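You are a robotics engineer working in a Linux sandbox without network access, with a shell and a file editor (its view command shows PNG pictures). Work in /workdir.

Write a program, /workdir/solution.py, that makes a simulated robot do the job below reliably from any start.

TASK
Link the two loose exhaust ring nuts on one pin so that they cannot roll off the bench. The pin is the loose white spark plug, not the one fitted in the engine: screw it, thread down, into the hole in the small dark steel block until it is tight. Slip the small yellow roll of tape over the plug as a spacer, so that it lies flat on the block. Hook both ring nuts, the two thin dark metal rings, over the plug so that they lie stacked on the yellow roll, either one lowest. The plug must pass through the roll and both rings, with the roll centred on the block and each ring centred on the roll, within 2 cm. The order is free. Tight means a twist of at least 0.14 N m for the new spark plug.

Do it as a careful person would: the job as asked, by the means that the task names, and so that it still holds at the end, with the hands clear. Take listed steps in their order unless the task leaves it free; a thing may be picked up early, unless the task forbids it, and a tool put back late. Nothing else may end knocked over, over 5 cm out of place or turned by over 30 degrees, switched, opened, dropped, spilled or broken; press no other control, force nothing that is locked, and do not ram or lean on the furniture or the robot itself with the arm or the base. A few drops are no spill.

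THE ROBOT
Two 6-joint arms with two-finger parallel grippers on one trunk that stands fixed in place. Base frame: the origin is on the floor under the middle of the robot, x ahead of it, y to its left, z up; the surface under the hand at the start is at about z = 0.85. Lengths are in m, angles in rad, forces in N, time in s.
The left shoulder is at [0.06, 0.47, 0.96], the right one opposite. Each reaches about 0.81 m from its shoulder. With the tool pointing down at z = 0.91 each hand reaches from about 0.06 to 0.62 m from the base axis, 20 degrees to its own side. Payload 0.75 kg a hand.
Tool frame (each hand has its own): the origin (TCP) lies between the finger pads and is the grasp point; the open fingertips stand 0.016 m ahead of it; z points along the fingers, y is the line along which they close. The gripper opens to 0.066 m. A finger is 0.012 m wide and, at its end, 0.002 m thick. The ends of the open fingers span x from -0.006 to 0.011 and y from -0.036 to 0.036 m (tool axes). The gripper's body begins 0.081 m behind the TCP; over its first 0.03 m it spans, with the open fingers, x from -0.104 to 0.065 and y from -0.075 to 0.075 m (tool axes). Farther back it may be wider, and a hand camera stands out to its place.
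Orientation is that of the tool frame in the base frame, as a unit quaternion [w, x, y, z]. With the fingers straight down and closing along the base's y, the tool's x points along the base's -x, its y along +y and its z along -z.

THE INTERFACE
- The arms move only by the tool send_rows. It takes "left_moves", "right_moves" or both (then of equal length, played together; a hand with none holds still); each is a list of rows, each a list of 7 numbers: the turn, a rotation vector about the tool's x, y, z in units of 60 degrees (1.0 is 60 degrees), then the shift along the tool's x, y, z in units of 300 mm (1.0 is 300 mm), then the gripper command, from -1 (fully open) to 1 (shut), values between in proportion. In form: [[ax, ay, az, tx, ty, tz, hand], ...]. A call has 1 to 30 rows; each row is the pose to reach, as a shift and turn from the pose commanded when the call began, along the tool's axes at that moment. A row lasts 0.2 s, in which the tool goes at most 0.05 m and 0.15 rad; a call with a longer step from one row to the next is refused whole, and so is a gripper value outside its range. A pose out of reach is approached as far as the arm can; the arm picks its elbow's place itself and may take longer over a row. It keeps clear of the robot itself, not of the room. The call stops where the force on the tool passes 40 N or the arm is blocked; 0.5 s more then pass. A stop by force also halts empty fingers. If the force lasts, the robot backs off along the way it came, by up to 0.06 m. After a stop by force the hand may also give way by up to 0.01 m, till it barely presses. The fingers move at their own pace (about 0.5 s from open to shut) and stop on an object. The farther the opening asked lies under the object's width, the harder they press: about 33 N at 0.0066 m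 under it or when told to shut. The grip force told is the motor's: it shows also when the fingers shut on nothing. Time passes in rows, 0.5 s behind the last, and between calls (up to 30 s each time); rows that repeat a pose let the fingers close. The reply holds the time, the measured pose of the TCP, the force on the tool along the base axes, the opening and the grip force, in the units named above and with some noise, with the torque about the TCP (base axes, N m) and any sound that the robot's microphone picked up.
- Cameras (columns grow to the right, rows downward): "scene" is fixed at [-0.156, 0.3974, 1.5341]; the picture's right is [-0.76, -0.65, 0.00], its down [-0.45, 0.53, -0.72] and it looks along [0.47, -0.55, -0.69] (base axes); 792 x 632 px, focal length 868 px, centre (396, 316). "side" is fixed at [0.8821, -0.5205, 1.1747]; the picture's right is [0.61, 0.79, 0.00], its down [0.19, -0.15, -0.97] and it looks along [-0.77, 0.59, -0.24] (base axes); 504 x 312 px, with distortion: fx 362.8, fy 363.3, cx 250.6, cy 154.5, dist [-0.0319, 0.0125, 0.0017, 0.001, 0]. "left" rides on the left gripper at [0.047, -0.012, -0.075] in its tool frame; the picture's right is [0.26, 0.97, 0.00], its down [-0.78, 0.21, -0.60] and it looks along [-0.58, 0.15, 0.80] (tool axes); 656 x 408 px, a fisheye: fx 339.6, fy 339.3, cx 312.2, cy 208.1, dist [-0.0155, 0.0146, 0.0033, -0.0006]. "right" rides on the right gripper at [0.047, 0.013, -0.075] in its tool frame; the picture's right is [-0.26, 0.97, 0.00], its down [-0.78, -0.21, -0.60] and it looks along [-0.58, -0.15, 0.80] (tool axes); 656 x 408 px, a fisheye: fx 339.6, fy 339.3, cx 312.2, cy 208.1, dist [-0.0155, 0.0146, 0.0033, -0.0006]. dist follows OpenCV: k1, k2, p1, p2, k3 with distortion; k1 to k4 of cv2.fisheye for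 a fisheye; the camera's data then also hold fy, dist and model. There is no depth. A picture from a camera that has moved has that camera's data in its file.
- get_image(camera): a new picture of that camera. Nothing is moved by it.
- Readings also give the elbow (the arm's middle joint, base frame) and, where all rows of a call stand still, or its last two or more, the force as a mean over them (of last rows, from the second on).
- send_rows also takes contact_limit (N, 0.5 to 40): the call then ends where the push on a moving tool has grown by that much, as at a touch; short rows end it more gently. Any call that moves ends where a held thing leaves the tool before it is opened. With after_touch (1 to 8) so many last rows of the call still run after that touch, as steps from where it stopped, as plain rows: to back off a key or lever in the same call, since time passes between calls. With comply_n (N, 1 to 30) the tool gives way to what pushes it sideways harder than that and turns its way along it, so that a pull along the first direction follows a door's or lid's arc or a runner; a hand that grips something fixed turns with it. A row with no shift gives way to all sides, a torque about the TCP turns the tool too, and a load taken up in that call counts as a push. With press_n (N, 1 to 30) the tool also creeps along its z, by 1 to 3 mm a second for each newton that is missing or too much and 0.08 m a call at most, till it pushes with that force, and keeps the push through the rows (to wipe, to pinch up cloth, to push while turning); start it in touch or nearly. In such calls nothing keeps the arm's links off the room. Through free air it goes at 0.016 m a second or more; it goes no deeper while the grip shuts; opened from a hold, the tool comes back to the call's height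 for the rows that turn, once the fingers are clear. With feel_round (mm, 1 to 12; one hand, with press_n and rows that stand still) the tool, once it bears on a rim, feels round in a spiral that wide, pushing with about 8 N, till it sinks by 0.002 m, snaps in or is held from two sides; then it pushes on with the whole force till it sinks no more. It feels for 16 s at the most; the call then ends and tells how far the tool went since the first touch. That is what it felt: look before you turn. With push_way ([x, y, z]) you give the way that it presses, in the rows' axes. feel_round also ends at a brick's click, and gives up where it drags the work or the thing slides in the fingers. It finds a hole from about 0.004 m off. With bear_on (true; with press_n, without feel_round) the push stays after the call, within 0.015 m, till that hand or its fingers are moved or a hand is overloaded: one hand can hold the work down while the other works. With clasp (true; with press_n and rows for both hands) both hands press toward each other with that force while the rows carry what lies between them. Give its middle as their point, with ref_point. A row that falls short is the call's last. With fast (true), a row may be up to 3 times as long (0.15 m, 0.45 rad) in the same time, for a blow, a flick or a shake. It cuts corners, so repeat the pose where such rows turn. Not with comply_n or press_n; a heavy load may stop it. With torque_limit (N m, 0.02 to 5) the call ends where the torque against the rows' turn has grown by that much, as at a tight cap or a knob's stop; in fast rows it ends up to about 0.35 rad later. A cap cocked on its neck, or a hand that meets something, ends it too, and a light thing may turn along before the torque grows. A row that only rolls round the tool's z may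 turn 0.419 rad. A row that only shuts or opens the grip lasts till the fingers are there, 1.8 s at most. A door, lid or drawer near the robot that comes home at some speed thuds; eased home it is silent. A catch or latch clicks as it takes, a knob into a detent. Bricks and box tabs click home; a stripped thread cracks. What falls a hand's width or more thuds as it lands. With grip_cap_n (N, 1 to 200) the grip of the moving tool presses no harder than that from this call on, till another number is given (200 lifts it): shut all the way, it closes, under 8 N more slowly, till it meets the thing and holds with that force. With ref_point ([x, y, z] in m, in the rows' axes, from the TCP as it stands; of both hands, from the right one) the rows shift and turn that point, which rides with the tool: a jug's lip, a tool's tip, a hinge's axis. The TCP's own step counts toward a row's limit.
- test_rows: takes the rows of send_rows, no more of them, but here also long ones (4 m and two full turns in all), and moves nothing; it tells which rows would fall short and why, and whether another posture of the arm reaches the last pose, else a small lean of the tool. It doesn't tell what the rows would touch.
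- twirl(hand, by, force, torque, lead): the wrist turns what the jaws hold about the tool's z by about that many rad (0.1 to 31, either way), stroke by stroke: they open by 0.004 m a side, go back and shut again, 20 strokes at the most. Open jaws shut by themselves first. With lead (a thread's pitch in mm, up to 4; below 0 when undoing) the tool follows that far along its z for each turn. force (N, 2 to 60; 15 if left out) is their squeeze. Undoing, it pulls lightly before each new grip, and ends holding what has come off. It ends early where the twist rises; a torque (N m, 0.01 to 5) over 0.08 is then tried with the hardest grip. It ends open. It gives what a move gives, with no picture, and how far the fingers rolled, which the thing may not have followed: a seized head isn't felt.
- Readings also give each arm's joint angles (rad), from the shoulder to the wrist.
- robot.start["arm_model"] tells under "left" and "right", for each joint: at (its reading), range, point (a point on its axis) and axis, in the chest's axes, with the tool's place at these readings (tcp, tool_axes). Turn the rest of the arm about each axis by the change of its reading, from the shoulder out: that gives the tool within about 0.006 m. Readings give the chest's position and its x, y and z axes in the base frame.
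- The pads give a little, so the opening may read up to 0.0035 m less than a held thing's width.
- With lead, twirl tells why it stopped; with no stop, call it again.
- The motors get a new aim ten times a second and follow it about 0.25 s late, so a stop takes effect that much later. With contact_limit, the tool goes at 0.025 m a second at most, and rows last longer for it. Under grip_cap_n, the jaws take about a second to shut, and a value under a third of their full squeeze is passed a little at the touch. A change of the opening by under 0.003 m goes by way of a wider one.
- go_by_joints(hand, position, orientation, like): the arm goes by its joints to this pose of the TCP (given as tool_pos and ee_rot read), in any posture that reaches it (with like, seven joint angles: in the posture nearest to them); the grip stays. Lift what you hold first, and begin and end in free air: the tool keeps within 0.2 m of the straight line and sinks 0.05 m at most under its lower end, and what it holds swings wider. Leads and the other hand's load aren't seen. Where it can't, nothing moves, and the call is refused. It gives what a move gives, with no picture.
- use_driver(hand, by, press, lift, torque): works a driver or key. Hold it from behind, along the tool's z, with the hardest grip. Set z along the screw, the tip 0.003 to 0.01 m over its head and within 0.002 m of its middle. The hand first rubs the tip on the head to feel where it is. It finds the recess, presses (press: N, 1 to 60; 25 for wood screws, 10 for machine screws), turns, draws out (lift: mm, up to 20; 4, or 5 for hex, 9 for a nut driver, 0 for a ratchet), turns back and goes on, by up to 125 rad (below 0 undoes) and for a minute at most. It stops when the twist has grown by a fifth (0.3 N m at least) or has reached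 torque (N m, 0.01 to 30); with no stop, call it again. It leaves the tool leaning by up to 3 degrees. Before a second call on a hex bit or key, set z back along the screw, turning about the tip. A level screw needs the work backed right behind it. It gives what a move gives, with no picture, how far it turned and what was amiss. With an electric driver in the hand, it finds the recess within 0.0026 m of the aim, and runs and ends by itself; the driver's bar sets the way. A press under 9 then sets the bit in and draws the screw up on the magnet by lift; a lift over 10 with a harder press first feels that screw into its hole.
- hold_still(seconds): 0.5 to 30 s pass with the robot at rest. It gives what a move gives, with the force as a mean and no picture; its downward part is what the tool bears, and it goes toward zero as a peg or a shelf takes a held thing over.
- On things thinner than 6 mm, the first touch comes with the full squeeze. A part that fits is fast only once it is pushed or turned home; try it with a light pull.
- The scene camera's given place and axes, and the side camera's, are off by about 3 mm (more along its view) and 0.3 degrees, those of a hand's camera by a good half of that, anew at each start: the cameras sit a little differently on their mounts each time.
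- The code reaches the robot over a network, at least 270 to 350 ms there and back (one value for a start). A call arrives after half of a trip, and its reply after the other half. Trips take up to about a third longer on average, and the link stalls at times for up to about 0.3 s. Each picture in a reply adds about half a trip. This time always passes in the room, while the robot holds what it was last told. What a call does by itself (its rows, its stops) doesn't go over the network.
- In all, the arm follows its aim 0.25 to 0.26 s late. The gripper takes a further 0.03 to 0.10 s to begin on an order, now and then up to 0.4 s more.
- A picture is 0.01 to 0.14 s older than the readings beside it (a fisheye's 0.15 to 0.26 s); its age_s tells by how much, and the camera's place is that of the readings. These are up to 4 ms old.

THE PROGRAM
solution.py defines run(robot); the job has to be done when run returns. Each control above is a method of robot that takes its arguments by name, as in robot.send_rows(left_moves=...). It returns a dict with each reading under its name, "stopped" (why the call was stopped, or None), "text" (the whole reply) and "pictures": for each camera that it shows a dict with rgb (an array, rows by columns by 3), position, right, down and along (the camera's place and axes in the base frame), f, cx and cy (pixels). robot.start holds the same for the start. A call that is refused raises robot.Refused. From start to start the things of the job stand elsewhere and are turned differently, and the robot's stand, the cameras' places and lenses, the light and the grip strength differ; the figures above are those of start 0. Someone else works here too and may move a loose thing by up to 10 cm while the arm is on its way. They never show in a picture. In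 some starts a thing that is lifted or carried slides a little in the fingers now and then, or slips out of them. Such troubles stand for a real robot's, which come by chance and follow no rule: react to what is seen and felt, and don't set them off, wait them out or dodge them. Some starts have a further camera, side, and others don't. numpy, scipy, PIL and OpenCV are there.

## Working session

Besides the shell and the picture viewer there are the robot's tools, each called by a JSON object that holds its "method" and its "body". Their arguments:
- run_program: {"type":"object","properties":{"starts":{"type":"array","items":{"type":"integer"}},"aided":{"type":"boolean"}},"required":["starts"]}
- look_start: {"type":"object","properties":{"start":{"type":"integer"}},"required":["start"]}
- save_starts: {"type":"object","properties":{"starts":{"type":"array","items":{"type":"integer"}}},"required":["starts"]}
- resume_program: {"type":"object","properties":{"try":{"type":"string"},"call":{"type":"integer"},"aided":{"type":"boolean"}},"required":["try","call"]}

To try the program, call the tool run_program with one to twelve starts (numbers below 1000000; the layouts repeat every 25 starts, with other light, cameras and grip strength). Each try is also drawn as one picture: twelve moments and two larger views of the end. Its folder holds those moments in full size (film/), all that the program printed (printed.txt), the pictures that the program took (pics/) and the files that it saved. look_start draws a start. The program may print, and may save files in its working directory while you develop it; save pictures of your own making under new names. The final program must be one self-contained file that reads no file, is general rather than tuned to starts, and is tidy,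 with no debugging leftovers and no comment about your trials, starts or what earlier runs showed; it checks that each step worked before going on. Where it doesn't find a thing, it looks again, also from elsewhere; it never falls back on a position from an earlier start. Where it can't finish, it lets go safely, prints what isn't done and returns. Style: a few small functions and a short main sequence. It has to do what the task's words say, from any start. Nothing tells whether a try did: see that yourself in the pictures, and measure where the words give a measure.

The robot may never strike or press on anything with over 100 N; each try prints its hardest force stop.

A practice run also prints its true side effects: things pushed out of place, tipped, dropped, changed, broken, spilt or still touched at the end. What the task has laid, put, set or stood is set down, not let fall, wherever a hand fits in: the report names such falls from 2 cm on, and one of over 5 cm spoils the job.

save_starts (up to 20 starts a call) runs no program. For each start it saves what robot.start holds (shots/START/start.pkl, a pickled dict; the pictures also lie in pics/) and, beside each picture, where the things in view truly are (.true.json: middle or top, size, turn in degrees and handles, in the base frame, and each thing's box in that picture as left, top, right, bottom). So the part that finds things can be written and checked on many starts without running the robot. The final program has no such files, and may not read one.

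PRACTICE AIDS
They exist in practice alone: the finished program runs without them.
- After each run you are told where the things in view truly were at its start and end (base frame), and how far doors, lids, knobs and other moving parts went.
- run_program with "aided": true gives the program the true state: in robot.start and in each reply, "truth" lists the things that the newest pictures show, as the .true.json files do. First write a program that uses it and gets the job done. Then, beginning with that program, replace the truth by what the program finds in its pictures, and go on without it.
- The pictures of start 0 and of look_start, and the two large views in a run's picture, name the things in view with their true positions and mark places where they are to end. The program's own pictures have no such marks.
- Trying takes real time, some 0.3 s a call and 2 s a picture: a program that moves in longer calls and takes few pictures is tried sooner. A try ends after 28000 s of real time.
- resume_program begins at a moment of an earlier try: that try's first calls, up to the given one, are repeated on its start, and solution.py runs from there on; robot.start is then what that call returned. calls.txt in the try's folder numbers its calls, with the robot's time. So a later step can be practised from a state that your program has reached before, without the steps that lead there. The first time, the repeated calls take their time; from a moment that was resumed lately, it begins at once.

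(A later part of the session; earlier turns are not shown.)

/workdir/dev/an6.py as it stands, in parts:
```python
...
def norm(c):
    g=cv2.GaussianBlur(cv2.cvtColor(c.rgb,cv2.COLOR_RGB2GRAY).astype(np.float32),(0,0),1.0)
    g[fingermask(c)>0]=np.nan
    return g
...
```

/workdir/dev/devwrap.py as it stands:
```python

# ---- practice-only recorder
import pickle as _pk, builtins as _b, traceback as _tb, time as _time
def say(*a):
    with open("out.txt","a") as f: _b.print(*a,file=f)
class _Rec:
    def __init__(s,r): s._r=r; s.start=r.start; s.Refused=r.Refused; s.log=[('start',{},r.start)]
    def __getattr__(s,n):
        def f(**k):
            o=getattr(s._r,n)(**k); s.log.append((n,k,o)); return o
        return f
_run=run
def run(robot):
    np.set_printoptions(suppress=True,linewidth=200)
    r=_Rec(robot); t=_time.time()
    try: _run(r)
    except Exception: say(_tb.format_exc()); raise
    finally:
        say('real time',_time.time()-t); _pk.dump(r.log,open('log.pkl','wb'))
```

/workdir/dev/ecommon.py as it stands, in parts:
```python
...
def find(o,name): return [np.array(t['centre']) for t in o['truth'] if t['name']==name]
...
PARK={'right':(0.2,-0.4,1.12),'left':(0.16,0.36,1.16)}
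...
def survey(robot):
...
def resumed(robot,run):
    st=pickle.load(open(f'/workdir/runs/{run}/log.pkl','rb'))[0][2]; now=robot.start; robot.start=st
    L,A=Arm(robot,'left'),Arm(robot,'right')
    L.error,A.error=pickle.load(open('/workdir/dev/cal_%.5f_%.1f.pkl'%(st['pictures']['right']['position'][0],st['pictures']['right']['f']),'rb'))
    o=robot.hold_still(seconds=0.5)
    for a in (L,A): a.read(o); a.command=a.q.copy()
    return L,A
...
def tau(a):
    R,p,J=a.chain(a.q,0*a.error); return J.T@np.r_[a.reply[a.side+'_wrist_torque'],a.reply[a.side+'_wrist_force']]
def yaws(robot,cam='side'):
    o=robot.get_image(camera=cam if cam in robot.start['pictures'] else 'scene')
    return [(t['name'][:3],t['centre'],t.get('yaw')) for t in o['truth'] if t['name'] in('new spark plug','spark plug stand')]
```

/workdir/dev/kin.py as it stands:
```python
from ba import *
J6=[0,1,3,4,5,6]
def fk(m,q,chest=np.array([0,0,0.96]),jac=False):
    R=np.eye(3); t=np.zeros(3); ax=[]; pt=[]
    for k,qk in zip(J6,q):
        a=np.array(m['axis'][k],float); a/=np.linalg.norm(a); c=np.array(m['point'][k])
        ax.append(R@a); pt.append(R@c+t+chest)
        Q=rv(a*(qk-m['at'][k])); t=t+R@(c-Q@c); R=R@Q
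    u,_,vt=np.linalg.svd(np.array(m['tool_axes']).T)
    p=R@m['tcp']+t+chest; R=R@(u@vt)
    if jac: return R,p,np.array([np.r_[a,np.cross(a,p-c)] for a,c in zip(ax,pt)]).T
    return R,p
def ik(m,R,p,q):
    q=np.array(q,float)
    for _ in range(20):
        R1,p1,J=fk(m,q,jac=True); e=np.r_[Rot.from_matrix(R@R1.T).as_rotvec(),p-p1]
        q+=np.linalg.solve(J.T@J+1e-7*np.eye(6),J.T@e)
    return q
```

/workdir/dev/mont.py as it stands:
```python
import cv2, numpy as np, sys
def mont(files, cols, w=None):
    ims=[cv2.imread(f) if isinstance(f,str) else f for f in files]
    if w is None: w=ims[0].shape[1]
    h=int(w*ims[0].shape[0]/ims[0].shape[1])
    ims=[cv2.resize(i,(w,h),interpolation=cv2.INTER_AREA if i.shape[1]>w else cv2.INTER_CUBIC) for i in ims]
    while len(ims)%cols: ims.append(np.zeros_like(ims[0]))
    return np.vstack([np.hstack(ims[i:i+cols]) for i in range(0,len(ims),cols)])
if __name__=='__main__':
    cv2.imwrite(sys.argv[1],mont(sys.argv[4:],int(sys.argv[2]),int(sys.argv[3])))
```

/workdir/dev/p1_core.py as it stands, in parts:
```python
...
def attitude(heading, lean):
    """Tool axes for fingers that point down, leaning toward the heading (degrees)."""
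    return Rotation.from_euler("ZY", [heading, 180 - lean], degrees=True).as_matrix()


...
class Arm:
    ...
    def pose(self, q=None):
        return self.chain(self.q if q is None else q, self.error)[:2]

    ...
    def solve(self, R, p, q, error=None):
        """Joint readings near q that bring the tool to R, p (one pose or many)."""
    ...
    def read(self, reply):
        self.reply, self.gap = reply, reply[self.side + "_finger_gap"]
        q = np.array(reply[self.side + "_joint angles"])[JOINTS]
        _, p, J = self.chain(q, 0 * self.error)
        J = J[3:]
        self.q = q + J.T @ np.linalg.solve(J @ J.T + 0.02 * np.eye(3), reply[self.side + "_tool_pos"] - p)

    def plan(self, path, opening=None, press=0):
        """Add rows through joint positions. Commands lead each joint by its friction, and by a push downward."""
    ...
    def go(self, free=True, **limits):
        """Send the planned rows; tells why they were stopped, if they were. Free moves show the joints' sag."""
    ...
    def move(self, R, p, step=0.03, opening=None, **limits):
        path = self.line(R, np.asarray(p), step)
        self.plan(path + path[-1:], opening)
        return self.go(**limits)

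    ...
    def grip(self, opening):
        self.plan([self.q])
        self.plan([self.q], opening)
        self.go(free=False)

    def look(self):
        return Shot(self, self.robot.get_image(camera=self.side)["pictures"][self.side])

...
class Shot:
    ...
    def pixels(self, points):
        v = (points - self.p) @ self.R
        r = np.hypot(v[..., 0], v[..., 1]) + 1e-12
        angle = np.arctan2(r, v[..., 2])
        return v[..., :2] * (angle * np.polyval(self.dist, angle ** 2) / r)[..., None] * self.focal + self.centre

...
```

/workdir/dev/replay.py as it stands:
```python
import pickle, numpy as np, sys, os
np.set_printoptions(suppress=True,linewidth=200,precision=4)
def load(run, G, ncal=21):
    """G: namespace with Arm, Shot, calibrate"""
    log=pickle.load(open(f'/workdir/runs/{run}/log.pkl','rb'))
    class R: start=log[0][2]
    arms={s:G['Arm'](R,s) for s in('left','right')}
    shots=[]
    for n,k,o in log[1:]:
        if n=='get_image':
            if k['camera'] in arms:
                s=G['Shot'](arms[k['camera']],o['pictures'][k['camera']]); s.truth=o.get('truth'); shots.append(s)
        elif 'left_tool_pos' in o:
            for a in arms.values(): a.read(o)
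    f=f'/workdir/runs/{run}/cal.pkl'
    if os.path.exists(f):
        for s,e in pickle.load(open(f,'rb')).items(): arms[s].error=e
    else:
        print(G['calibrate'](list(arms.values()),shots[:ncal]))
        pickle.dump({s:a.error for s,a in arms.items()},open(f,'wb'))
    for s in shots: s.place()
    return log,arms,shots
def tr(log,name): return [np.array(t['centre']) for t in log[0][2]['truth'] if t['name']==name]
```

```bash
cd /workdir; cat $(ls -d runs/* | tail -1)/out.txt | sed "s/, 0.861\]/]/; s/ \[\] / /" | cut -c1-230
```

```text
0 t 396.6 lag6 3 q6 1.438 tau6 -0.010 0.019 [ 0.3272 -0.1321  0.8941] [2.0, 1.2, 6.0]  [('spa', [0.329, -0.135], 45.0), ('new', [0.329, -0.135, 0.897], 150.0)]
1 t 408.9 lag6 4 q6 1.429 tau6 -0.120 0.019 [ 0.3239 -0.1322  0.8955] [-4.8, -2.2, 4.8]  [('spa', [0.328, -0.137], 42.0), ('new', [0.328, -0.137, 0.896], 30.0)]
2 t 421.5 lag6 11 q6 1.412 tau6 -0.091 0.019 [ 0.3276 -0.1343  0.8967] [5.6, 4.0, 12.8]  [('spa', [0.328, -0.137], 42.0), ('new', [0.328, -0.137, 0.896], -89.0)]
3 t 433.8 lag6 12 q6 1.410 tau6 -0.099 0.019 [ 0.3268 -0.1334  0.8979] [-2.3, -1.2, 3.2]  [('spa', [0.33, -0.137], 42.0), ('new', [0.329, -0.137, 0.895], 151.0)]
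4 t 446.0 lag6 6 q6 1.421 tau6 -0.070 0.019 [ 0.3294 -0.1342  0.8992] [3.2, 0.9, 11.4]  [('spa', [0.329, -0.136], 42.0), ('new', [0.329, -0.136, 0.895], 31.0)]
5 t 459.1 lag6 18 q6 1.400 tau6 -0.232 0.019 [ 0.3283 -0.1334  0.8998] [2.3, 2.9, 8.1]  [('spa', [0.331, -0.137], 39.0), ('new', [0.331, -0.137, 0.894], -88.0)]
6 t 472.1 lag6 19 q6 1.410 tau6 -0.231 0.0192 [ 0.3292 -0.134   0.9011] [0.6, 0.1, 7.5]  [('spa', [0.331, -0.137], -67.0), ('new', [0.331, -0.137, 0.894], 154.0)]
7 t 484.2 lag6 23 q6 1.405 tau6 -0.351 0.0192 [ 0.3287 -0.1341  0.9016] [2.0, 2.7, 9.8]  [('spa', [0.33, -0.137], 173.0), ('new', [0.33, -0.137, 0.894], 34.0)]
8 t 496.8 lag6 19 q6 1.401 tau6 -0.292 0.0098 [ 0.3272 -0.1318  0.9043] [-0.4, 1.4, 6.1]  [('spa', [0.33, -0.135], 95.0), ('new', [0.33, -0.135, 0.894], -43.0)]
9 t 510.1 lag6 16 q6 1.408 tau6 -0.160 0.0058 [ 0.3263 -0.1298  0.9055] [-4.9, -1.3, 4.5]  [('spa', [0.337, -0.137], 32.0), ('new', [0.337, -0.137, 0.894], -107.0)]
10 t 522.3 lag6 9 q6 1.412 tau6 -0.128 0.0098 [ 0.3289 -0.1332  0.9047] [-2.3, -4.6, 4.6]  [('spa', [0.324, -0.133], -7.0), ('new', [0.324, -0.133, 0.894], -145.0)]
11 t 534.9 lag6 15 q6 1.407 tau6 -0.092 0.0058 [ 0.3261 -0.1311  0.9054] [-5.0, -2.5, 2.5]  [('spa', [0.337, -0.139], -62.0), ('new', [0.337, -0.139, 0.894], 160.0)]
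12 t 547.1 lag6 10 q6 1.419 tau6 -0.192 0.0101 [ 0.328  -0.1324  0.9058] [-1.0, -2.9, 4.8]  [('spa', [0.325, -0.133], -123.0), ('new', [0.325, -0.133, 0.894], 98.0)]
13 t 559.4 lag6 22 q6 1.405 tau6 -0.250 0.0101 [ 0.3276 -0.13    0.908 ] [2.5, 5.5, 6.5]  [('spa', [0.331, -0.134], -171.0), ('new', [0.331, -0.134, 0.894], 50.0)]
14 t 573.0 lag6 12 q6 1.412 tau6 -0.122 0.0103 [ 0.3298 -0.1307  0.9084] [4.8, 3.0, 9.9]  [('spa', [0.329, -0.132], 154.0), ('new', [0.329, -0.132, 0.894], 16.0)]
15 t 585.2 lag6 8 q6 1.422 tau6 -0.079 0.0098 [ 0.329  -0.1292  0.9087] [-4.0, -4.5, -0.2]  [('spa', [0.332, -0.133], 124.0), ('new', [0.332, -0.133, 0.894], -14.0)]
16 t 598.2 lag6 16 q6 1.405 tau6 -0.202 0.0098 [ 0.3292 -0.1291  0.9081] [4.1, 2.9, 9.2]  [('spa', [0.33, -0.132], 95.0), ('new', [0.33, -0.132, 0.894], -43.0)]
17 t 611.3 lag6 13 q6 1.410 tau6 -0.180 0.0101 [ 0.3294 -0.1281  0.9088] [-0.5, -1.1, 4.7]  [('spa', [0.331, -0.131], 59.0), ('new', [0.331, -0.131, 0.894], -80.0)]
18 t 624.3 lag6 5 q6 1.422 tau6 -0.059 0.0103 [ 0.3302 -0.1275  0.9091] [-0.8, -2.4, 6.5]  [('spa', [0.331, -0.13], 24.0), ('new', [0.331, -0.13, 0.894], -115.0)]
19 t 636.9 lag6 8 q6 1.421 tau6 -0.037 0.0101 [ 0.3309 -0.1273  0.9101] [-1.2, -1.2, 7.8]  [('spa', [0.33, -0.129], -13.0), ('new', [0.33, -0.129, 0.894], -151.0)]
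20 t 649.5 lag6 7 q6 1.426 tau6 -0.132 0.0098 [ 0.3298 -0.1259  0.9093] [1.1, 3.5, 5.9]  [('spa', [0.333, -0.13], -49.0), ('new', [0.333, -0.13, 0.894], 172.0)]
21 t 662.3 lag6 10 q6 1.426 tau6 -0.180 0.0098 [ 0.3299 -0.1263  0.9096] [0.3, 0.8, 5.9]  [('spa', [0.331, -0.129], -86.0), ('new', [0.331, -0.129, 0.894], 135.0)]
('p', 12) t 669.6 lag6 1 q6 -0.660 tau6 -0.019 0.0338 [ 0.33   -0.1259  0.9105] [2.4, 2.6, 4.6]  [('spa', [0.331, -0.129], -86.0), ('new', [0.331, -0.129, 0.894], 135.0)]
('p', 12) t 671.4 lag6 1 q6 -0.632 tau6 0.019 0.0338 [ 0.3296 -0.1268  0.9092] [-0.4, -0.6, 3.1]  [('spa', [0.331, -0.129], -86.0), ('new', [0.331, -0.129, 0.894], 135.0)]
('p', 12) t 673.3 lag6 1 q6 -0.607 tau6 -0.019 0.0338 [ 0.3296 -0.1269  0.909 ] [-3.4, -4.3, -1.6]  [('spa', [0.331, -0.129], -86.0), ('new', [0.331, -0.129, 0.894], 135.0)]
('p', 12) t 675.0 lag6 -0 q6 -0.581 tau6 -0.011 0.0338 [ 0.3298 -0.1267  0.9093] [-3.6, -5.3, -1.8]  [('spa', [0.331, -0.129], -86.0), ('new', [0.331, -0.129, 0.894], 135.0)]
('p', 12) t 676.9 lag6 1 q6 -0.557 tau6 -0.012 0.0338 [ 0.33   -0.1265  0.9083] [7.4, 10.3, 3.9]  [('spa', [0.331, -0.129], -86.0), ('new', [0.331, -0.129, 0.894], 135.0)]
('p', 12) t 678.7 lag6 5 q6 -0.536 tau6 -0.066 0.0338 [ 0.3295 -0.127   0.9081] [-2.4, -1.5, -3.4]  [('spa', [0.331, -0.129], -86.0), ('new', [0.331, -0.129, 0.894], 135.0)]
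('p', 20) t 680.7 lag6 -4 q6 -0.527 tau6 -0.010 0.0338 [ 0.3288 -0.1279  0.9077] [0.5, 0.1, 3.7]  [('spa', [0.331, -0.129], -86.0), ('new', [0.331, -0.129, 0.894], 135.0)]
('p', 20) t 682.5 lag6 4 q6 -0.510 tau6 0.009 0.0338 [ 0.3287 -0.128   0.9069] [-5.4, -7.3, 0.3]  [('spa', [0.331, -0.129], -86.0), ('new', [0.331, -0.129, 0.894], 135.0)]
('p', 20) t 684.3 lag6 -1 q6 -0.480 tau6 -0.028 0.0338 [ 0.3294 -0.1273  0.9068] [-2.5, -4.9, 0.2]  [('spa', [0.331, -0.129], -86.0), ('new', [0.331, -0.129, 0.894], 135.0)]
('p', 20) t 686.1 lag6 -2 q6 -0.454 tau6 -0.007 0.0338 [ 0.3281 -0.1283  0.9066] [-1.2, -0.2, 2.5]  [('spa', [0.331, -0.129], -86.0), ('new', [0.331, -0.129, 0.894], 135.0)]
('p', 20) t 688.0 lag6 -0 q6 -0.431 tau6 -0.061 0.0338 [ 0.3287 -0.1273  0.906 ] [3.3, 5.6, 5.5]  [('spa', [0.331, -0.129], -86.0), ('new', [0.331, -0.129, 0.894], 135.0)]
('p', 20) t 689.8 lag6 -1 q6 -0.405 tau6 -0.011 0.0338 [ 0.3286 -0.1277  0.9055] [2.7, 3.9, 4.0]  [('spa', [0.331, -0.129], -86.0), ('new', [0.331, -0.129, 0.894], 135.0)]
('p', 28) t 691.7 lag6 -0 q6 -0.412 tau6 0.015 0.0338 [ 0.326  -0.1303  0.8993] [-2.1, -3.6, 2.0]  [('spa', [0.331, -0.129], -86.0), ('new', [0.331, -0.129, 0.894], 135.0)]
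('p', 28) t 693.5 lag6 -1 q6 -0.380 tau6 -0.014 0.0338 [ 0.3258 -0.1308  0.8982] [0.4, 0.7, 4.2]  [('spa', [0.331, -0.129], -86.0), ('new', [0.331, -0.129, 0.894], 135.0)]
('p', 28) t 695.3 lag6 -0 q6 -0.356 tau6 -0.041 0.0338 [ 0.3257 -0.1312  0.8978] [-0.6, -1.0, 2.3]  [('spa', [0.331, -0.129], -86.0), ('new', [0.331, -0.129, 0.894], 135.0)]
('p', 28) t 697.1 lag6 -1 q6 -0.330 tau6 0.008 0.0338 [ 0.3256 -0.1313  0.8976] [-0.8, -1.0, 2.4]  [('spa', [0.331, -0.129], -86.0), ('new', [0.331, -0.129, 0.894], 135.0)]
('p', 28) t 698.9 lag6 -2 q6 -0.304 tau6 -0.042 0.0338 [ 0.325  -0.1321  0.8975] [-6.4, -9.3, -0.1]  [('spa', [0.331, -0.129], -86.0), ('new', [0.331, -0.129, 0.894], 135.0)]
('p', 28) t 700.8 lag6 2 q6 -0.283 tau6 -0.089 0.0338 [ 0.325  -0.1316  0.8976] [-4.7, -5.3, 1.9]  [('spa', [0.331, -0.129], -86.0), ('new', [0.331, -0.129, 0.894], 135.0)]
end t 702.8 lag6 -3 q6 -0.283 tau6 -0.004 0.0398 [ 0.3253 -0.1318  0.8977] [0.7, 0.8, -2.9]  [('spa', [0.331, -0.129], -86.0), ('new', [0.331, -0.129, 0.894], 135.0)]
real time 557.3918435573578
```

```bash
cd /workdir/dev; cat > e4.py <<'E'
def run(robot):
    L,A=resumed(robot,'008_start3')
    p=np.array([0.3265,-0.131,0.894]); h=90; R=attitude(h,0)
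    A.grip(0.034)
    for k in range(3): A.move(R,p)
    def log(tag): say(tag,'t',A.reply['t'],'lag6 %.0f'%(1e3*(A.command-A.q)[5]),'tau6 %.3f'%tau(A)[5],A.gap,np.round(A.pose()[1],4),A.reply['right_wrist_force'],(A.reply['stopped'] or '')[:50],yaws(robot))
    e6=np.eye(6)[5]; q0=A.solve(R,p,A.q); S=np.radians(120)
    def stroke(S,n,press,**k):
        A.plan([A.q]); A.plan([A.q],0.034)
        q=A.q.copy(); q1=q0.copy(); q1[5]=q[5]
        A.plan([q1]+[q1+e6*a for a in np.linspace(0,q0[5]-q[5],7)[1:]]+[q0])
        A.plan([q0],0); A.plan([q0]+[q0+e6*a for a in np.linspace(0,S,n+1)[1:]],press=press); return A.go(free=False,**k)
    for s in range(5):
        stroke(S,6,12); log(s)
    stroke(np.radians(75),5,22); log('75'); q=q0+e6*np.radians(75)
    for j in range(16):
        q=q+e6*np.radians(5); A.plan([q,q],press=22); A.go(free=False); log(('p',22))
    for j in range(4):
        q=q+e6*np.radians(5); A.plan([q,q],press=34); A.go(free=False); log(('p',34))
    say(A.reply['text'][-400:])
    for lim in (0.05,0.1,0.2):
        stroke(0,1,22); A.plan([q0+e6*a for a in np.linspace(0,1,11)[1:]],press=22); A.go(free=False,torque_limit=lim); log(('lim',lim,A.q[5]-q0[5]))
    A.grip(0.04); log('end')
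E
cat p1_core.py ecommon.py e4.py devwrap.py > ../solution.py
```

```text
(no output)
```

{"method": "resume_program", "body": {"try": "009_start3", "call": 122, "aided": true}}

```text
start 3: the program crashed; ended at 460 s after 58 calls; force stops 0; side effects: plug new is still touched; picture: runs/014_start3/film.png
truly, at the start (base frame, m): spark plug stand middle [0.335, -0.14, 0.861], turned 48.0 degrees; insulating tape middle [0.527, -0.27, 0.86], turned 101.0 degrees; exhaust ring nut middle [0.279, -0.037, 0.854], turned -70.0 degrees; exhaust ring nut middle [0.316, 0.04, 0.855], turned 142.0 degrees; old spark plug middle [0.423, 0.436, 0.969], turned -84.0 degrees; new spark plug middle [0.34, -0.25, 0.887], turned -90.0 degrees; air box cover middle [0.397, 0.188, 1.079], turned -91.0 degrees; rusty footrest bar middle [0.382, 0.427, 0.859], turned -90.0 degrees; flywheel middle [0.341, 0.269, 0.924], turned to 0.4 degrees (shut 0.0, open 360.0); black air filter middle [0.396, 0.187, 1.068], turned -91.0 degrees; sale page middle [0.424, -0.365, 0.85], its own corners [[0.276, -0.218, 0.85], [0.272, -0.507, 0.854], [0.571, -0.513, 0.85], [0.576, -0.223, 0.85]], 100% lying open; headline page middle [0.463, 0.396, 0.85], its own corners [[0.303, 0.568, 0.852], [0.258, 0.282, 0.85], [0.623, 0.224, 0.85], [0.668, 0.51, 0.854]], 100% lying open; moped engine middle [0.425, 0.22, 0.953], turned -90.0 degrees; brake arm middle [0.562, 0.244, 1.033], turned to -0.0 degrees (shut 0.0, open 25.0); drive sprocket middle [0.339, 0.157, 0.929], turned to 0.0 degrees (shut 0.0, open 360.0); front wheel middle [0.622, 0.294, 1.029], turned -90.0 degrees
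truly, at the end (base frame, m): spark plug stand middle [0.327, -0.136, 0.861], turned 9.0 degrees; insulating tape middle [0.526, -0.27, 0.86], turned 102.0 degrees; exhaust ring nut middle [0.279, -0.037, 0.854], turned -70.0 degrees; exhaust ring nut middle [0.316, 0.04, 0.855], turned 142.0 degrees; new spark plug middle [0.327, -0.136, 0.894], turned -130.0 degrees; yellow-edged page middle [0.407, 0.089, 0.85], its own corners [[0.29, 0.241, 0.85], [0.274, -0.048, 0.85], [0.523, -0.063, 0.85], [0.54, 0.227, 0.85]], 100% lying open; sale page middle [0.424, -0.366, 0.85], its own corners [[0.275, -0.221, 0.85], [0.274, -0.51, 0.854], [0.573, -0.512, 0.85], [0.575, -0.222, 0.85]], 100% lying open; taped carton middle [0.588, -0.014, 0.881], turned -91.0 degrees; drive sprocket middle [0.339, 0.157, 0.929], turned to 0.0 degrees (shut 0.0, open 360.0); air box cover middle [0.397, 0.188, 1.079], turned -91.0 degrees; black air filter middle [0.396, 0.187, 1.068], turned -91.0 degrees; gear lever middle [0.316, 0.175, 0.865], turned to -0.0 degrees (shut 0.0, open 24.0); flywheel middle [0.341, 0.269, 0.924], turned to 0.4 degrees (shut 0.0, open 360.0); black saddle middle [0.611, -0.045, 0.986], turned -91.0 degrees; oil filler cap middle [0.456, 0.128, 1.029], turned -90.0 degrees; old spark plug middle [0.423, 0.436, 0.969], turned -84.0 degrees
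truly, parts that move: flywheel turns from 0 (shut) to 360 (open) degrees: 0.4 at the start, 0.4 to 0.4 on the way, 0.4 at the end; brake arm turns from 0 (shut) to 25 (open) degrees: -0 at the start, -0 to -0 on the way, -0 at the end; drive sprocket turns from 0 (shut) to 360 (open) degrees: 0 at the start, 0 to 0 on the way, 0 at the end; gear lever turns from 0 (shut) to 24 (open) degrees: -0 at the start, -0 to -0 on the way, -0 at the end
Traceback (most recent call last):
  File "solution.py", line 335, in run
    try: _run(r)
         ~~~~^^^
  File "solution.py", line 318, in run
    stroke(0,1,22); A.plan([q0+e6*a for a in np.linspace(0,1,11)[1:]],press=22); A.go(free=False,torque_limit=lim); log(('lim',lim,A.q[5]-q0[5]))
    ~~~~~~^^^^^^^^
  File "solution.py", line 308, in stroke
    A.plan([q0],0); A.plan([q0]+[q0+e6*a for a in np.linspace(0,S,n+1)[1:]],press=press); return A.go(free=False,**k)
                                                                                                 ~~~~^^^^^^^^^^^^^^^^
  File "solution.py", line 118, in go
    self.read(self.robot.send_rows(**{self.side + "_moves": moves.tolist()}, **limits))
              ~~~~~~~~~~~~~~~~~~~~^^^^^^^^^^^^^^^^^^^^^^^^^^^^^^^^^^^^^^^^^^^^^^^^^^^^
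  File "solution.py", line 329, in f
    o=getattr(s._r,n)(**k); s.log.append((n,k,o)); return o
Refused: row 4 steps farther than a row can; nothing moved
```

```bash
cd /workdir; cat $(ls -d runs/* | tail -1)/out.txt | sed "s/, 0.861\]/]/; s/ \[\] / /" | cut -c1-230
```

```text
0 t 395.3 lag6 8 tau6 -0.033 0.019 [ 0.3247 -0.1315  0.8936] [0.5, 0.5, 0.3]  [('spa', [0.327, -0.135], 43.0), ('new', [0.327, -0.135, 0.897], 151.0)]
1 t 400.8 lag6 6 tau6 0.010 0.019 [ 0.3267 -0.1317  0.8943] [-1.2, -2.7, 4.1]  [('spa', [0.328, -0.134], 44.0), ('new', [0.328, -0.134, 0.896], 30.0)]
2 t 406.2 lag6 6 tau6 0.011 0.019 [ 0.3263 -0.1316  0.8942] [5.4, 3.7, 11.1]  [('spa', [0.328, -0.134], 44.0), ('new', [0.328, -0.134, 0.896], -89.0)]
3 t 412.0 lag6 6 tau6 -0.009 0.019 [ 0.3259 -0.1317  0.8939] [4.3, 5.7, 12.0]  [('spa', [0.328, -0.134], 44.0), ('new', [0.328, -0.134, 0.895], 150.0)]
4 t 417.6 lag6 8 tau6 -0.010 0.019 [ 0.3278 -0.132   0.8948] [1.0, 1.7, 14.8]  [('spa', [0.329, -0.134], 44.0), ('new', [0.329, -0.134, 0.895], 30.0)]
75 t 422.8 lag6 10 tau6 -0.037 0.019 [ 0.3264 -0.1316  0.8941] [8.7, 7.7, 18.9]  [('spa', [0.328, -0.134], 44.0), ('new', [0.328, -0.134, 0.895], -44.0)]
('p', 22) t 424.6 lag6 4 tau6 -0.090 0.019 [ 0.3265 -0.1315  0.894 ] [-3.0, -3.8, 18.4]  [('spa', [0.328, -0.134], 44.0), ('new', [0.328, -0.134, 0.895], -49.0)]
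('p', 22) t 426.4 lag6 -2 tau6 -0.050 0.019 [ 0.3265 -0.1315  0.894 ] [-0.7, -3.4, 17.8]  [('spa', [0.328, -0.134], 44.0), ('new', [0.328, -0.134, 0.895], -55.0)]
('p', 22) t 428.2 lag6 3 tau6 -0.090 0.019 [ 0.3266 -0.1315  0.8941] [1.9, 1.4, 21.2]  [('spa', [0.328, -0.134], 44.0), ('new', [0.328, -0.134, 0.895], -59.0)]
('p', 22) t 430.0 lag6 3 tau6 -0.060 0.019 [ 0.3265 -0.1315  0.8941] [2.1, 1.9, 13.8]  [('spa', [0.328, -0.134], 44.0), ('new', [0.328, -0.134, 0.895], -64.0)]
('p', 22) t 431.9 lag6 4 tau6 -0.051 0.019 [ 0.3264 -0.1315  0.894 ] [0.3, -0.9, 13.5]  [('spa', [0.328, -0.134], 44.0), ('new', [0.328, -0.134, 0.895], -69.0)]
('p', 22) t 433.7 lag6 7 tau6 -0.111 0.019 [ 0.3265 -0.1315  0.894 ] [-3.2, -5.4, 14.1]  [('spa', [0.328, -0.134], 44.0), ('new', [0.328, -0.134, 0.894], -74.0)]
('p', 22) t 435.5 lag6 13 tau6 -0.189 0.019 [ 0.3265 -0.1315  0.894 ] [7.9, 7.0, 18.6]  [('spa', [0.328, -0.134], 44.0), ('new', [0.328, -0.134, 0.894], -79.0)]
('p', 22) t 437.3 lag6 11 tau6 -0.259 0.019 [ 0.3265 -0.1316  0.894 ] [6.9, 6.8, 18.0]  [('spa', [0.328, -0.134], 44.0), ('new', [0.328, -0.134, 0.894], -84.0)]
('p', 22) t 439.2 lag6 11 tau6 -0.211 0.019 [ 0.3263 -0.1317  0.894 ] [-3.7, -6.4, 10.6]  [('spa', [0.328, -0.134], 43.0), ('new', [0.328, -0.134, 0.894], -89.0)]
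('p', 22) t 441.0 lag6 17 tau6 -0.210 0.019 [ 0.3263 -0.1317  0.8939] [8.0, 7.5, 18.0]  [('spa', [0.328, -0.134], 43.0), ('new', [0.328, -0.134, 0.894], -93.0)]
('p', 22) t 442.8 lag6 20 tau6 -0.400 0.019 [ 0.3261 -0.1318  0.8938] [7.4, 7.2, 19.2]  [('spa', [0.328, -0.135], 41.0), ('new', [0.328, -0.135, 0.894], -97.0)]
('p', 22) t 444.6 lag6 20 tau6 -0.400 0.0192 [ 0.3259 -0.1316  0.8935] [0.0, -2.6, 16.8]  [('spa', [0.328, -0.135], 37.0), ('new', [0.328, -0.135, 0.894], -101.0)]
('p', 22) t 446.4 lag6 18 tau6 -0.320 0.0192 [ 0.3259 -0.1316  0.8933] [0.8, 1.1, 16.1]  [('spa', [0.328, -0.135], 33.0), ('new', [0.328, -0.135, 0.894], -106.0)]
('p', 22) t 448.2 lag6 29 tau6 -0.399 0.0192 [ 0.3257 -0.1314  0.8933] [3.8, 6.5, 17.0]  [('spa', [0.328, -0.134], 29.0), ('new', [0.328, -0.134, 0.894], -110.0)]
('p', 22) t 450.0 lag6 24 tau6 -0.382 0.0192 [ 0.3254 -0.1319  0.8932] [-0.8, -0.2, 12.2]  [('spa', [0.327, -0.135], 24.0), ('new', [0.327, -0.135, 0.894], -115.0)]
('p', 22) t 451.9 lag6 23 tau6 -0.341 0.0192 [ 0.3254 -0.1319  0.8931] [2.0, 2.4, 15.9]  [('spa', [0.327, -0.135], 19.0), ('new', [0.327, -0.135, 0.894], -120.0)]
('p', 34) t 453.7 lag6 28 tau6 -0.421 0.0194 [ 0.3254 -0.1322  0.8924] [0.2, -0.6, 23.7]  [('spa', [0.327, -0.135], 16.0), ('new', [0.327, -0.135, 0.894], -122.0)]
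('p', 34) t 455.5 lag6 29 tau6 -0.371 0.0199 [ 0.3249 -0.1325  0.8918] [1.9, 2.2, 24.5]  [('spa', [0.327, -0.135], 14.0), ('new', [0.327, -0.135, 0.894], -125.0)]
('p', 34) t 457.3 lag6 29 tau6 -0.498 0.0202 [ 0.3247 -0.1326  0.8914] [7.1, 10.4, 23.2]  [('spa', [0.327, -0.136], 11.0), ('new', [0.327, -0.136, 0.894], -128.0)]
('p', 34) t 459.1 lag6 36 tau6 -0.497 0.0204 [ 0.3243 -0.1327  0.8909] [4.4, 6.5, 22.5]  [('spa', [0.327, -0.136], 9.0), ('new', [0.327, -0.136, 0.894], -130.0)]
_force: [4.4, 6.5, 22.5]
right_wrist_torque: [-0.36, 0.1, 0.5]
right_finger_gap: 0.0204
right_grasp_force: 26.8
right_joint angles: [0.895, 0.349, 0.0, 1.67, 0.007, 1.129, 2.361]
right_elbow: [0.159, -0.3461, 1.222]
right joints allow a turn about the tool's z of: [0.524, -5.411]
chest position: [-0.0001, 0.0001, 0.9601]
chest axes: [[1.0, 0.0, 0.0002], [0.0, 1.0, -0.0001], [-0.0002, 0.0001, 1.0]]
Traceback (most recent call last):
  File "solution.py", line 335, in run
    try: _run(r)
         ~~~~^^^
  File "solution.py", line 318, in run
    stroke(0,1,22); A.plan([q0+e6*a for a in np.linspace(0,1,11)[1:]],press=22); A.go(free=False,torque_limit=lim); log(('lim',lim,A.q[5]-q0[5]))
    ~~~~~~^^^^^^^^
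  File "solution.py", line 308, in stroke
    A.plan([q0],0); A.plan([q0]+[q0+e6*a for a in np.linspace(0,S,n+1)[1:]],press=press); return A.go(free=False,**k)
                                                                                                 ~~~~^^^^^^^^^^^^^^^^
  File "solution.py", line 118, in go
    self.read(self.robot.send_rows(**{self.side + "_moves": moves.tolist()}, **limits))
              ~~~~~~~~~~~~~~~~~~~~^^^^^^^^^^^^^^^^^^^^^^^^^^^^^^^^^^^^^^^^^^^^^^^^^^^^
  File "solution.py", line 329, in f
    o=getattr(s._r,n)(**k); s.log.append((n,k,o)); return o
Refused: row 4 steps farther than a row can; nothing moved

real time 154.19259190559387
```

```bash
cd /workdir/dev; cat an6.py | head -70; cat > an10.py <<'E'
exec(open('p1_core.py').read())
from replay import *
from mont import mont
out=[]
for run in ('006_start17','008_start3'):
    log,arms,shots=load(run,globals())
    shots=shots[:21]
    free={}
    for side in arms:
        g=np.array([cv2.GaussianBlur(s.rgb.max(2),(0,0),1.5) for s in shots if s.arm.side==side]).astype(np.float32)
        m=(np.percentile(g,85,axis=0)); free[side]=m
        out.append(np.dstack([m]*3).astype(np.uint8))
cv2.imwrite('m1.png',mont(out,2,500))
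E
python an10.py
```

```text
from kin import *
import time
D=pickle.load(open('true_005_start11.pkl','rb'))
log=pickle.load(open('../runs/005_start11/log.pkl','rb'))
pics=[b['o']['pictures'][b['arm']] for b in log if b['arm'] in b['o'].get('pictures',{})]
cams=[]
for p,d in zip(pics,D):
    c=Cam(p); c.R,c.p=d[2],d[3]; c.arm=d[0]; cams.append(c)
def fingermask(c):
    m=np.zeros(c.rgb.shape[:2],np.uint8)
    P=[np.array([[0,255],[200,152],[216,185],[178,408],[0,408]]),np.array([[405,98],[656,110],[656,408],[505,408],[405,135]])]
    if c.arm=='left': P=[np.c_[624-p[:,0],p[:,1]]+0 for p in P]; P[0][[0,4],0]=656; P[1][[1,2],0]=0
    cv2.fillPoly(m,P,1); return cv2.dilate(m,np.ones((15,15)))
def norm(c):
    g=cv2.GaussianBlur(cv2.cvtColor(c.rgb,cv2.COLOR_RGB2GRAY).astype(np.float32),(0,0),1.0)
    g[fingermask(c)>0]=np.nan
    return g
def sweep(ref,others):
    u,v=np.meshgrid(np.arange(0,656,2.),np.arange(0,408,2.)); rays=ref.ray(np.stack([u,v],-1)).astype(np.float32)
    a=norm(ref)[::2,::2]; G=[norm(o) for o in others]; box=lambda x:cv2.blur(np.nan_to_num(x),(7,7))
    ma=box(a); va=box(a*a)-ma*ma
    ds=1/np.linspace(1/0.12,1/0.6,70); S=[]
    for d in ds:
        P=ref.p+rays*d; sc=[]
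        for o,g in zip(others,G):
            uv=o.project(P).astype(np.float32); b=cv2.remap(g,uv[...,0],uv[...,1],cv2.INTER_LINEAR,borderValue=np.nan)
            mb=box(b); n=(box(a*b)-ma*mb)/np.sqrt((va+4)*(box(b*b)-mb*mb+4))
            sc.append(np.where(box(np.isnan(a+b).astype(np.float32))>0.01,0,n))
        S.append(np.sort(sc,0)[-2:].mean(0))
    S=np.array(S); k=S.argmax(0); best=S.max(0)
    S2=np.where(abs(np.arange(70)[:,None,None]-k)<=3,-1,S).max(0)
    ok=(best>0.75)&(best-S2>0.15)
    return (ref.p+rays*ds[k][...,None])[ok]
t=time.time()
P=np.vstack([sweep(cams[21],[cams[22],cams[27],cams[26],cams[29]]),sweep(cams[27],[cams[22],cams[21],cams[28],cams[29]]),sweep(cams[0],[cams[1],cams[2],cams[16],cams[14]]),sweep(cams[17],[cams[16],cams[18],cams[19],cams[20]])])
print(time.time()-t,len(P))
P=P-[0.34,-0.15,0]
H=np.zeros((400,350),np.float32)
i=((0.55-P[:,1])/0.002).astype(int); j=((P[:,0]+0.15)/0.002).astype(int); ok=(i>=0)&(i<400)&(j>=0)&(j<350)
np.maximum.at(H,(i[ok],j[ok]),P[ok,2])
im=cv2.applyColorMap(np.clip((H-0.84)/0.28*255,0,255).astype(np.uint8),cv2.COLORMAP_JET); im[H==0]=0
im=cv2.resize(im,None,fx=2.5,fy=2.5,interpolation=cv2.INTER_NEAREST)
for x in np.arange(-0.1,0.5,0.1): cv2.line(im,(int((x+.15)*1250),0),(int((x+.15)*1250),1000),(90,90,90)); cv2.putText(im,'%.1f'%x,(int((x+.15)*1250),15),0,0.5,(255,255,255))
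for y in np.arange(-0.2,0.55,0.1): cv2.line(im,(0,int((.55-y)*1250)),(900,int((.55-y)*1250)),(90,90,90)); cv2.putText(im,'%.1f'%y,(0,int((.55-y)*1250)),0,0.5,(255,255,255))
cv2.imwrite('m1.png',im)
(np.float64(0.41539538622378813), 4264)
```

View /workdir/dev/m1.png

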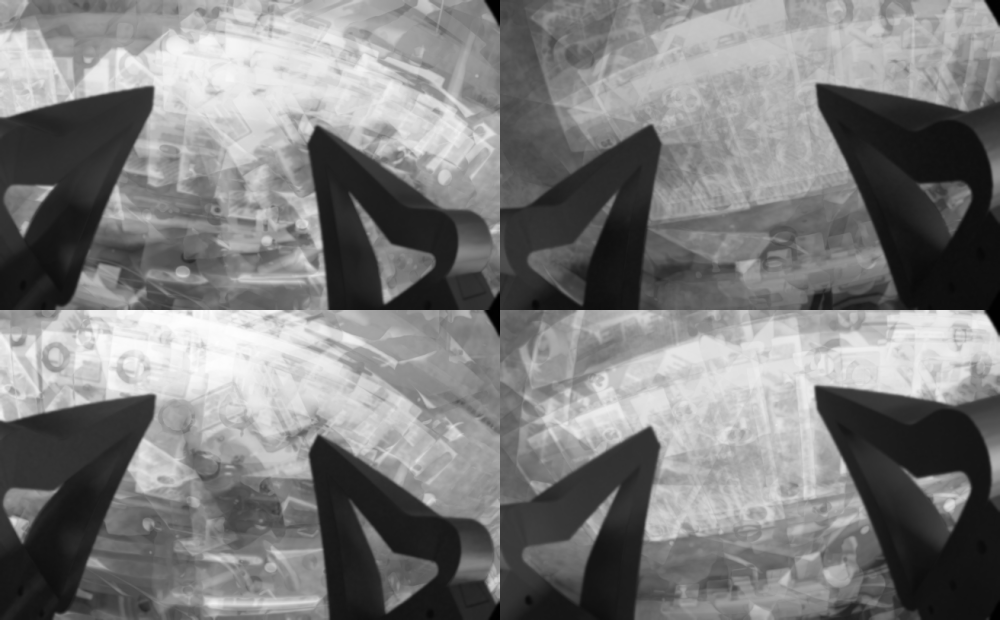

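```bash
cd /workdir/dev; cat > an11.py <<'E'
exec(open('p1_core.py').read())
from replay import *
from mont import mont
log,arms,shots=load('008_start3',globals())
FINGER=np.array([[0.007,0,0.017],[-0.007,0,0.017],[0.007,0.003,0.017],[-0.007,0.003,0.017],[0.012,0.045,-0.022],[-0.012,0.04,-0.022],[-0.03,0,-0.05],[0.03,0,-0.05],[0.035,0.04,-0.05],[-0.03,0.06,-0.075],[-0.04,0,-0.075],[0.01,0,-0.075]])
def rays(s,uv):
    d=(np.array(uv,float)-s.centre)/s.focal; t=np.linalg.norm(d,axis=1); a=t.copy()
    for i in range(10): a=t/np.polyval(s.dist,a**2)
    return np.c_[d/t[:,None]*np.sin(a)[:,None],np.cos(a)]@s.R.T
out=[]
for s in (shots[12],shots[22],shots[24],shots[3]):
    R,p=s.arm.pose(s.q); im=cv2.convertScaleAbs(s.rgb[...,::-1],alpha=2.0)
    for sg in (1,-1):
        P=(FINGER+[0,s.gap/2,0])*[1,sg,1]
        P=(P[:,None,None]+(P[None,:,None]-P[:,None,None])*np.linspace(0,1,6)[:,None]).reshape(-1,3)
        uv=s.pixels(p+P@R.T); cv2.polylines(im,[cv2.convexHull(uv.astype(np.int32))],True,(0,255,0))
        for x in (-0.006,0.006):
            u=s.pixels(p+R@[x,sg*s.gap/2,0.016]); cv2.circle(im,tuple(u.astype(int)),2,(0,0,255),-1)
    out.append(im)
cv2.imwrite('m1.png',mont(out,2,800))
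E
python an11.py
```

```text
(no output)
```

View /workdir/dev/m1.png

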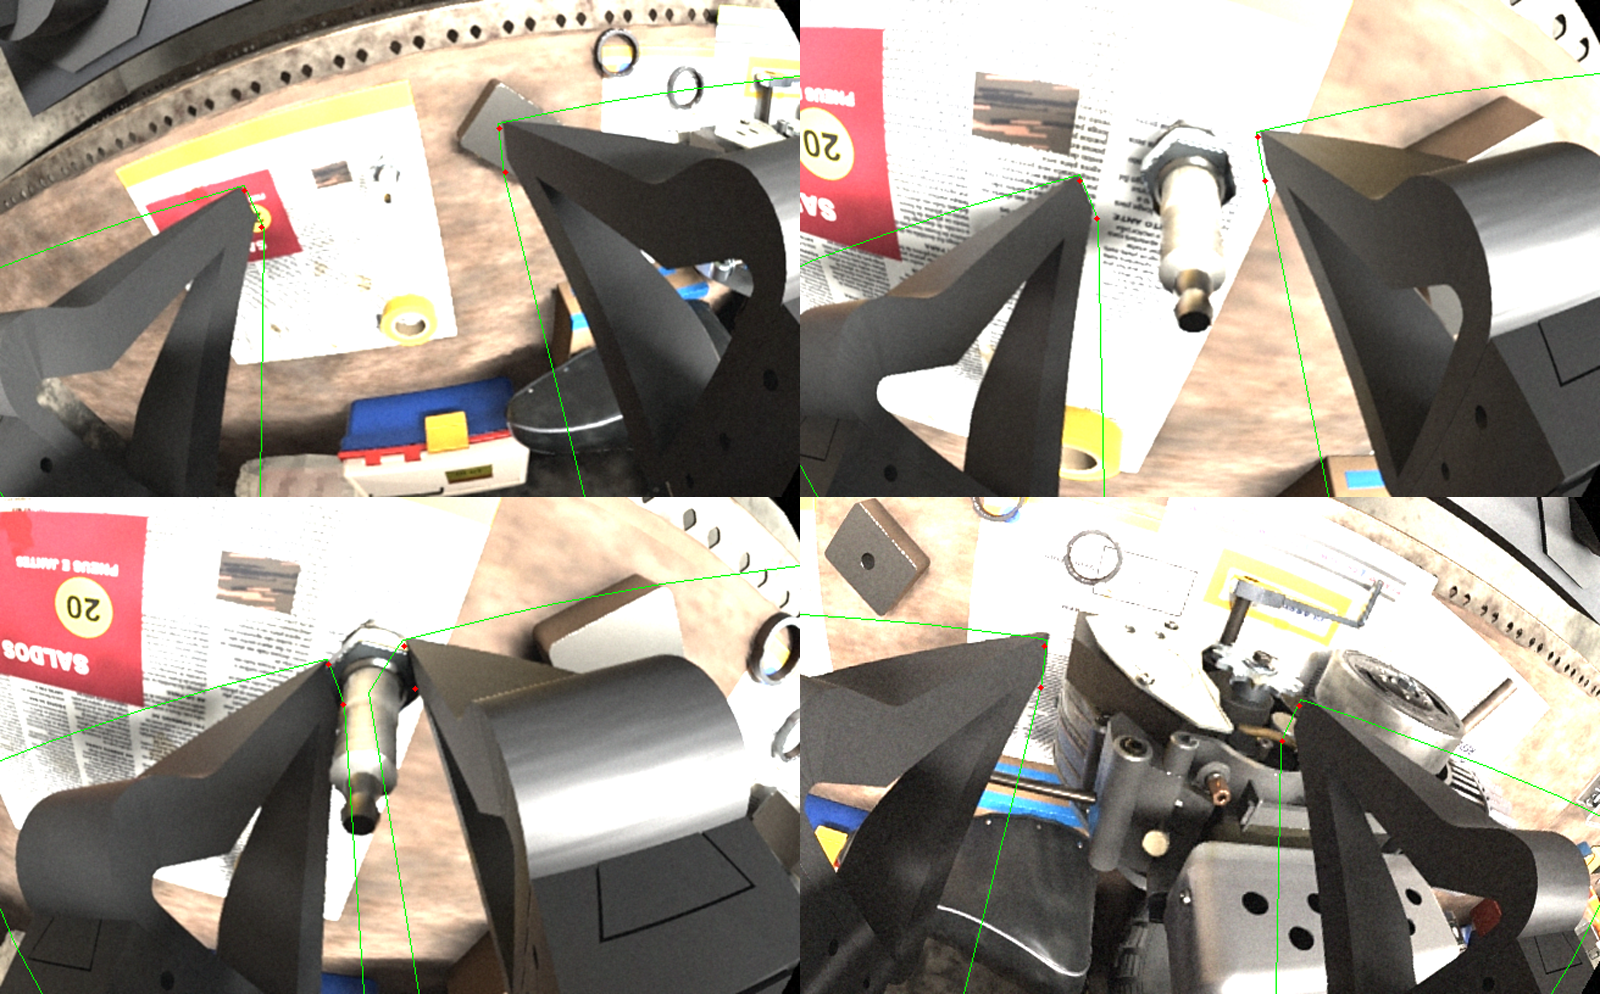

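```bash
cd /workdir/dev; cat > e5.py <<'E'
def run(robot):
    L,A,shots=survey(robot)
    plug,block,tape=(find(robot.start,n)[0] for n in('new spark plug','spark plug stand','insulating tape'))
    def visit(a,c,lean,d,h=None):
        v=c-a.shoulder; dist=np.hypot(*v[:2]); h=np.degrees(np.arctan2(v[1],v[0])) if h is None else h
        while dist-(0.2+d)*np.sin(np.radians(lean))>np.sqrt(0.59**2-(c[2]+(0.2+d)*np.cos(np.radians(lean))-0.96)**2): lean+=5
        R=attitude(h,lean); a.move(R,c-d*R[:,2]); a.look(); say(c,h,lean)
    visit(A,plug,0,0.075); visit(A,plug,25,0.08)
    visit(A,tape+[0,0,0.005],25,0.13); visit(A,tape,25,0.08)
    visit(A,block+[0,0,0.011],0,0.09); visit(A,block+[0,0,0.011],25,0.07)
    A.move(attitude(0,0),PARK['right'])
    L.move(attitude(-20,30),(0.24,0.1,1.05))
    for r in sorted(find(robot.start,'exhaust ring nut'),key=lambda r:r[1]):
        visit(L,r,35,0.12,-10); visit(L,r,35,0.07,-10);visit(L,r,35,0.12,-10)
E
cat p1_core.py ecommon.py e5.py devwrap.py > ../solution.py
```

```text
(no output)
```

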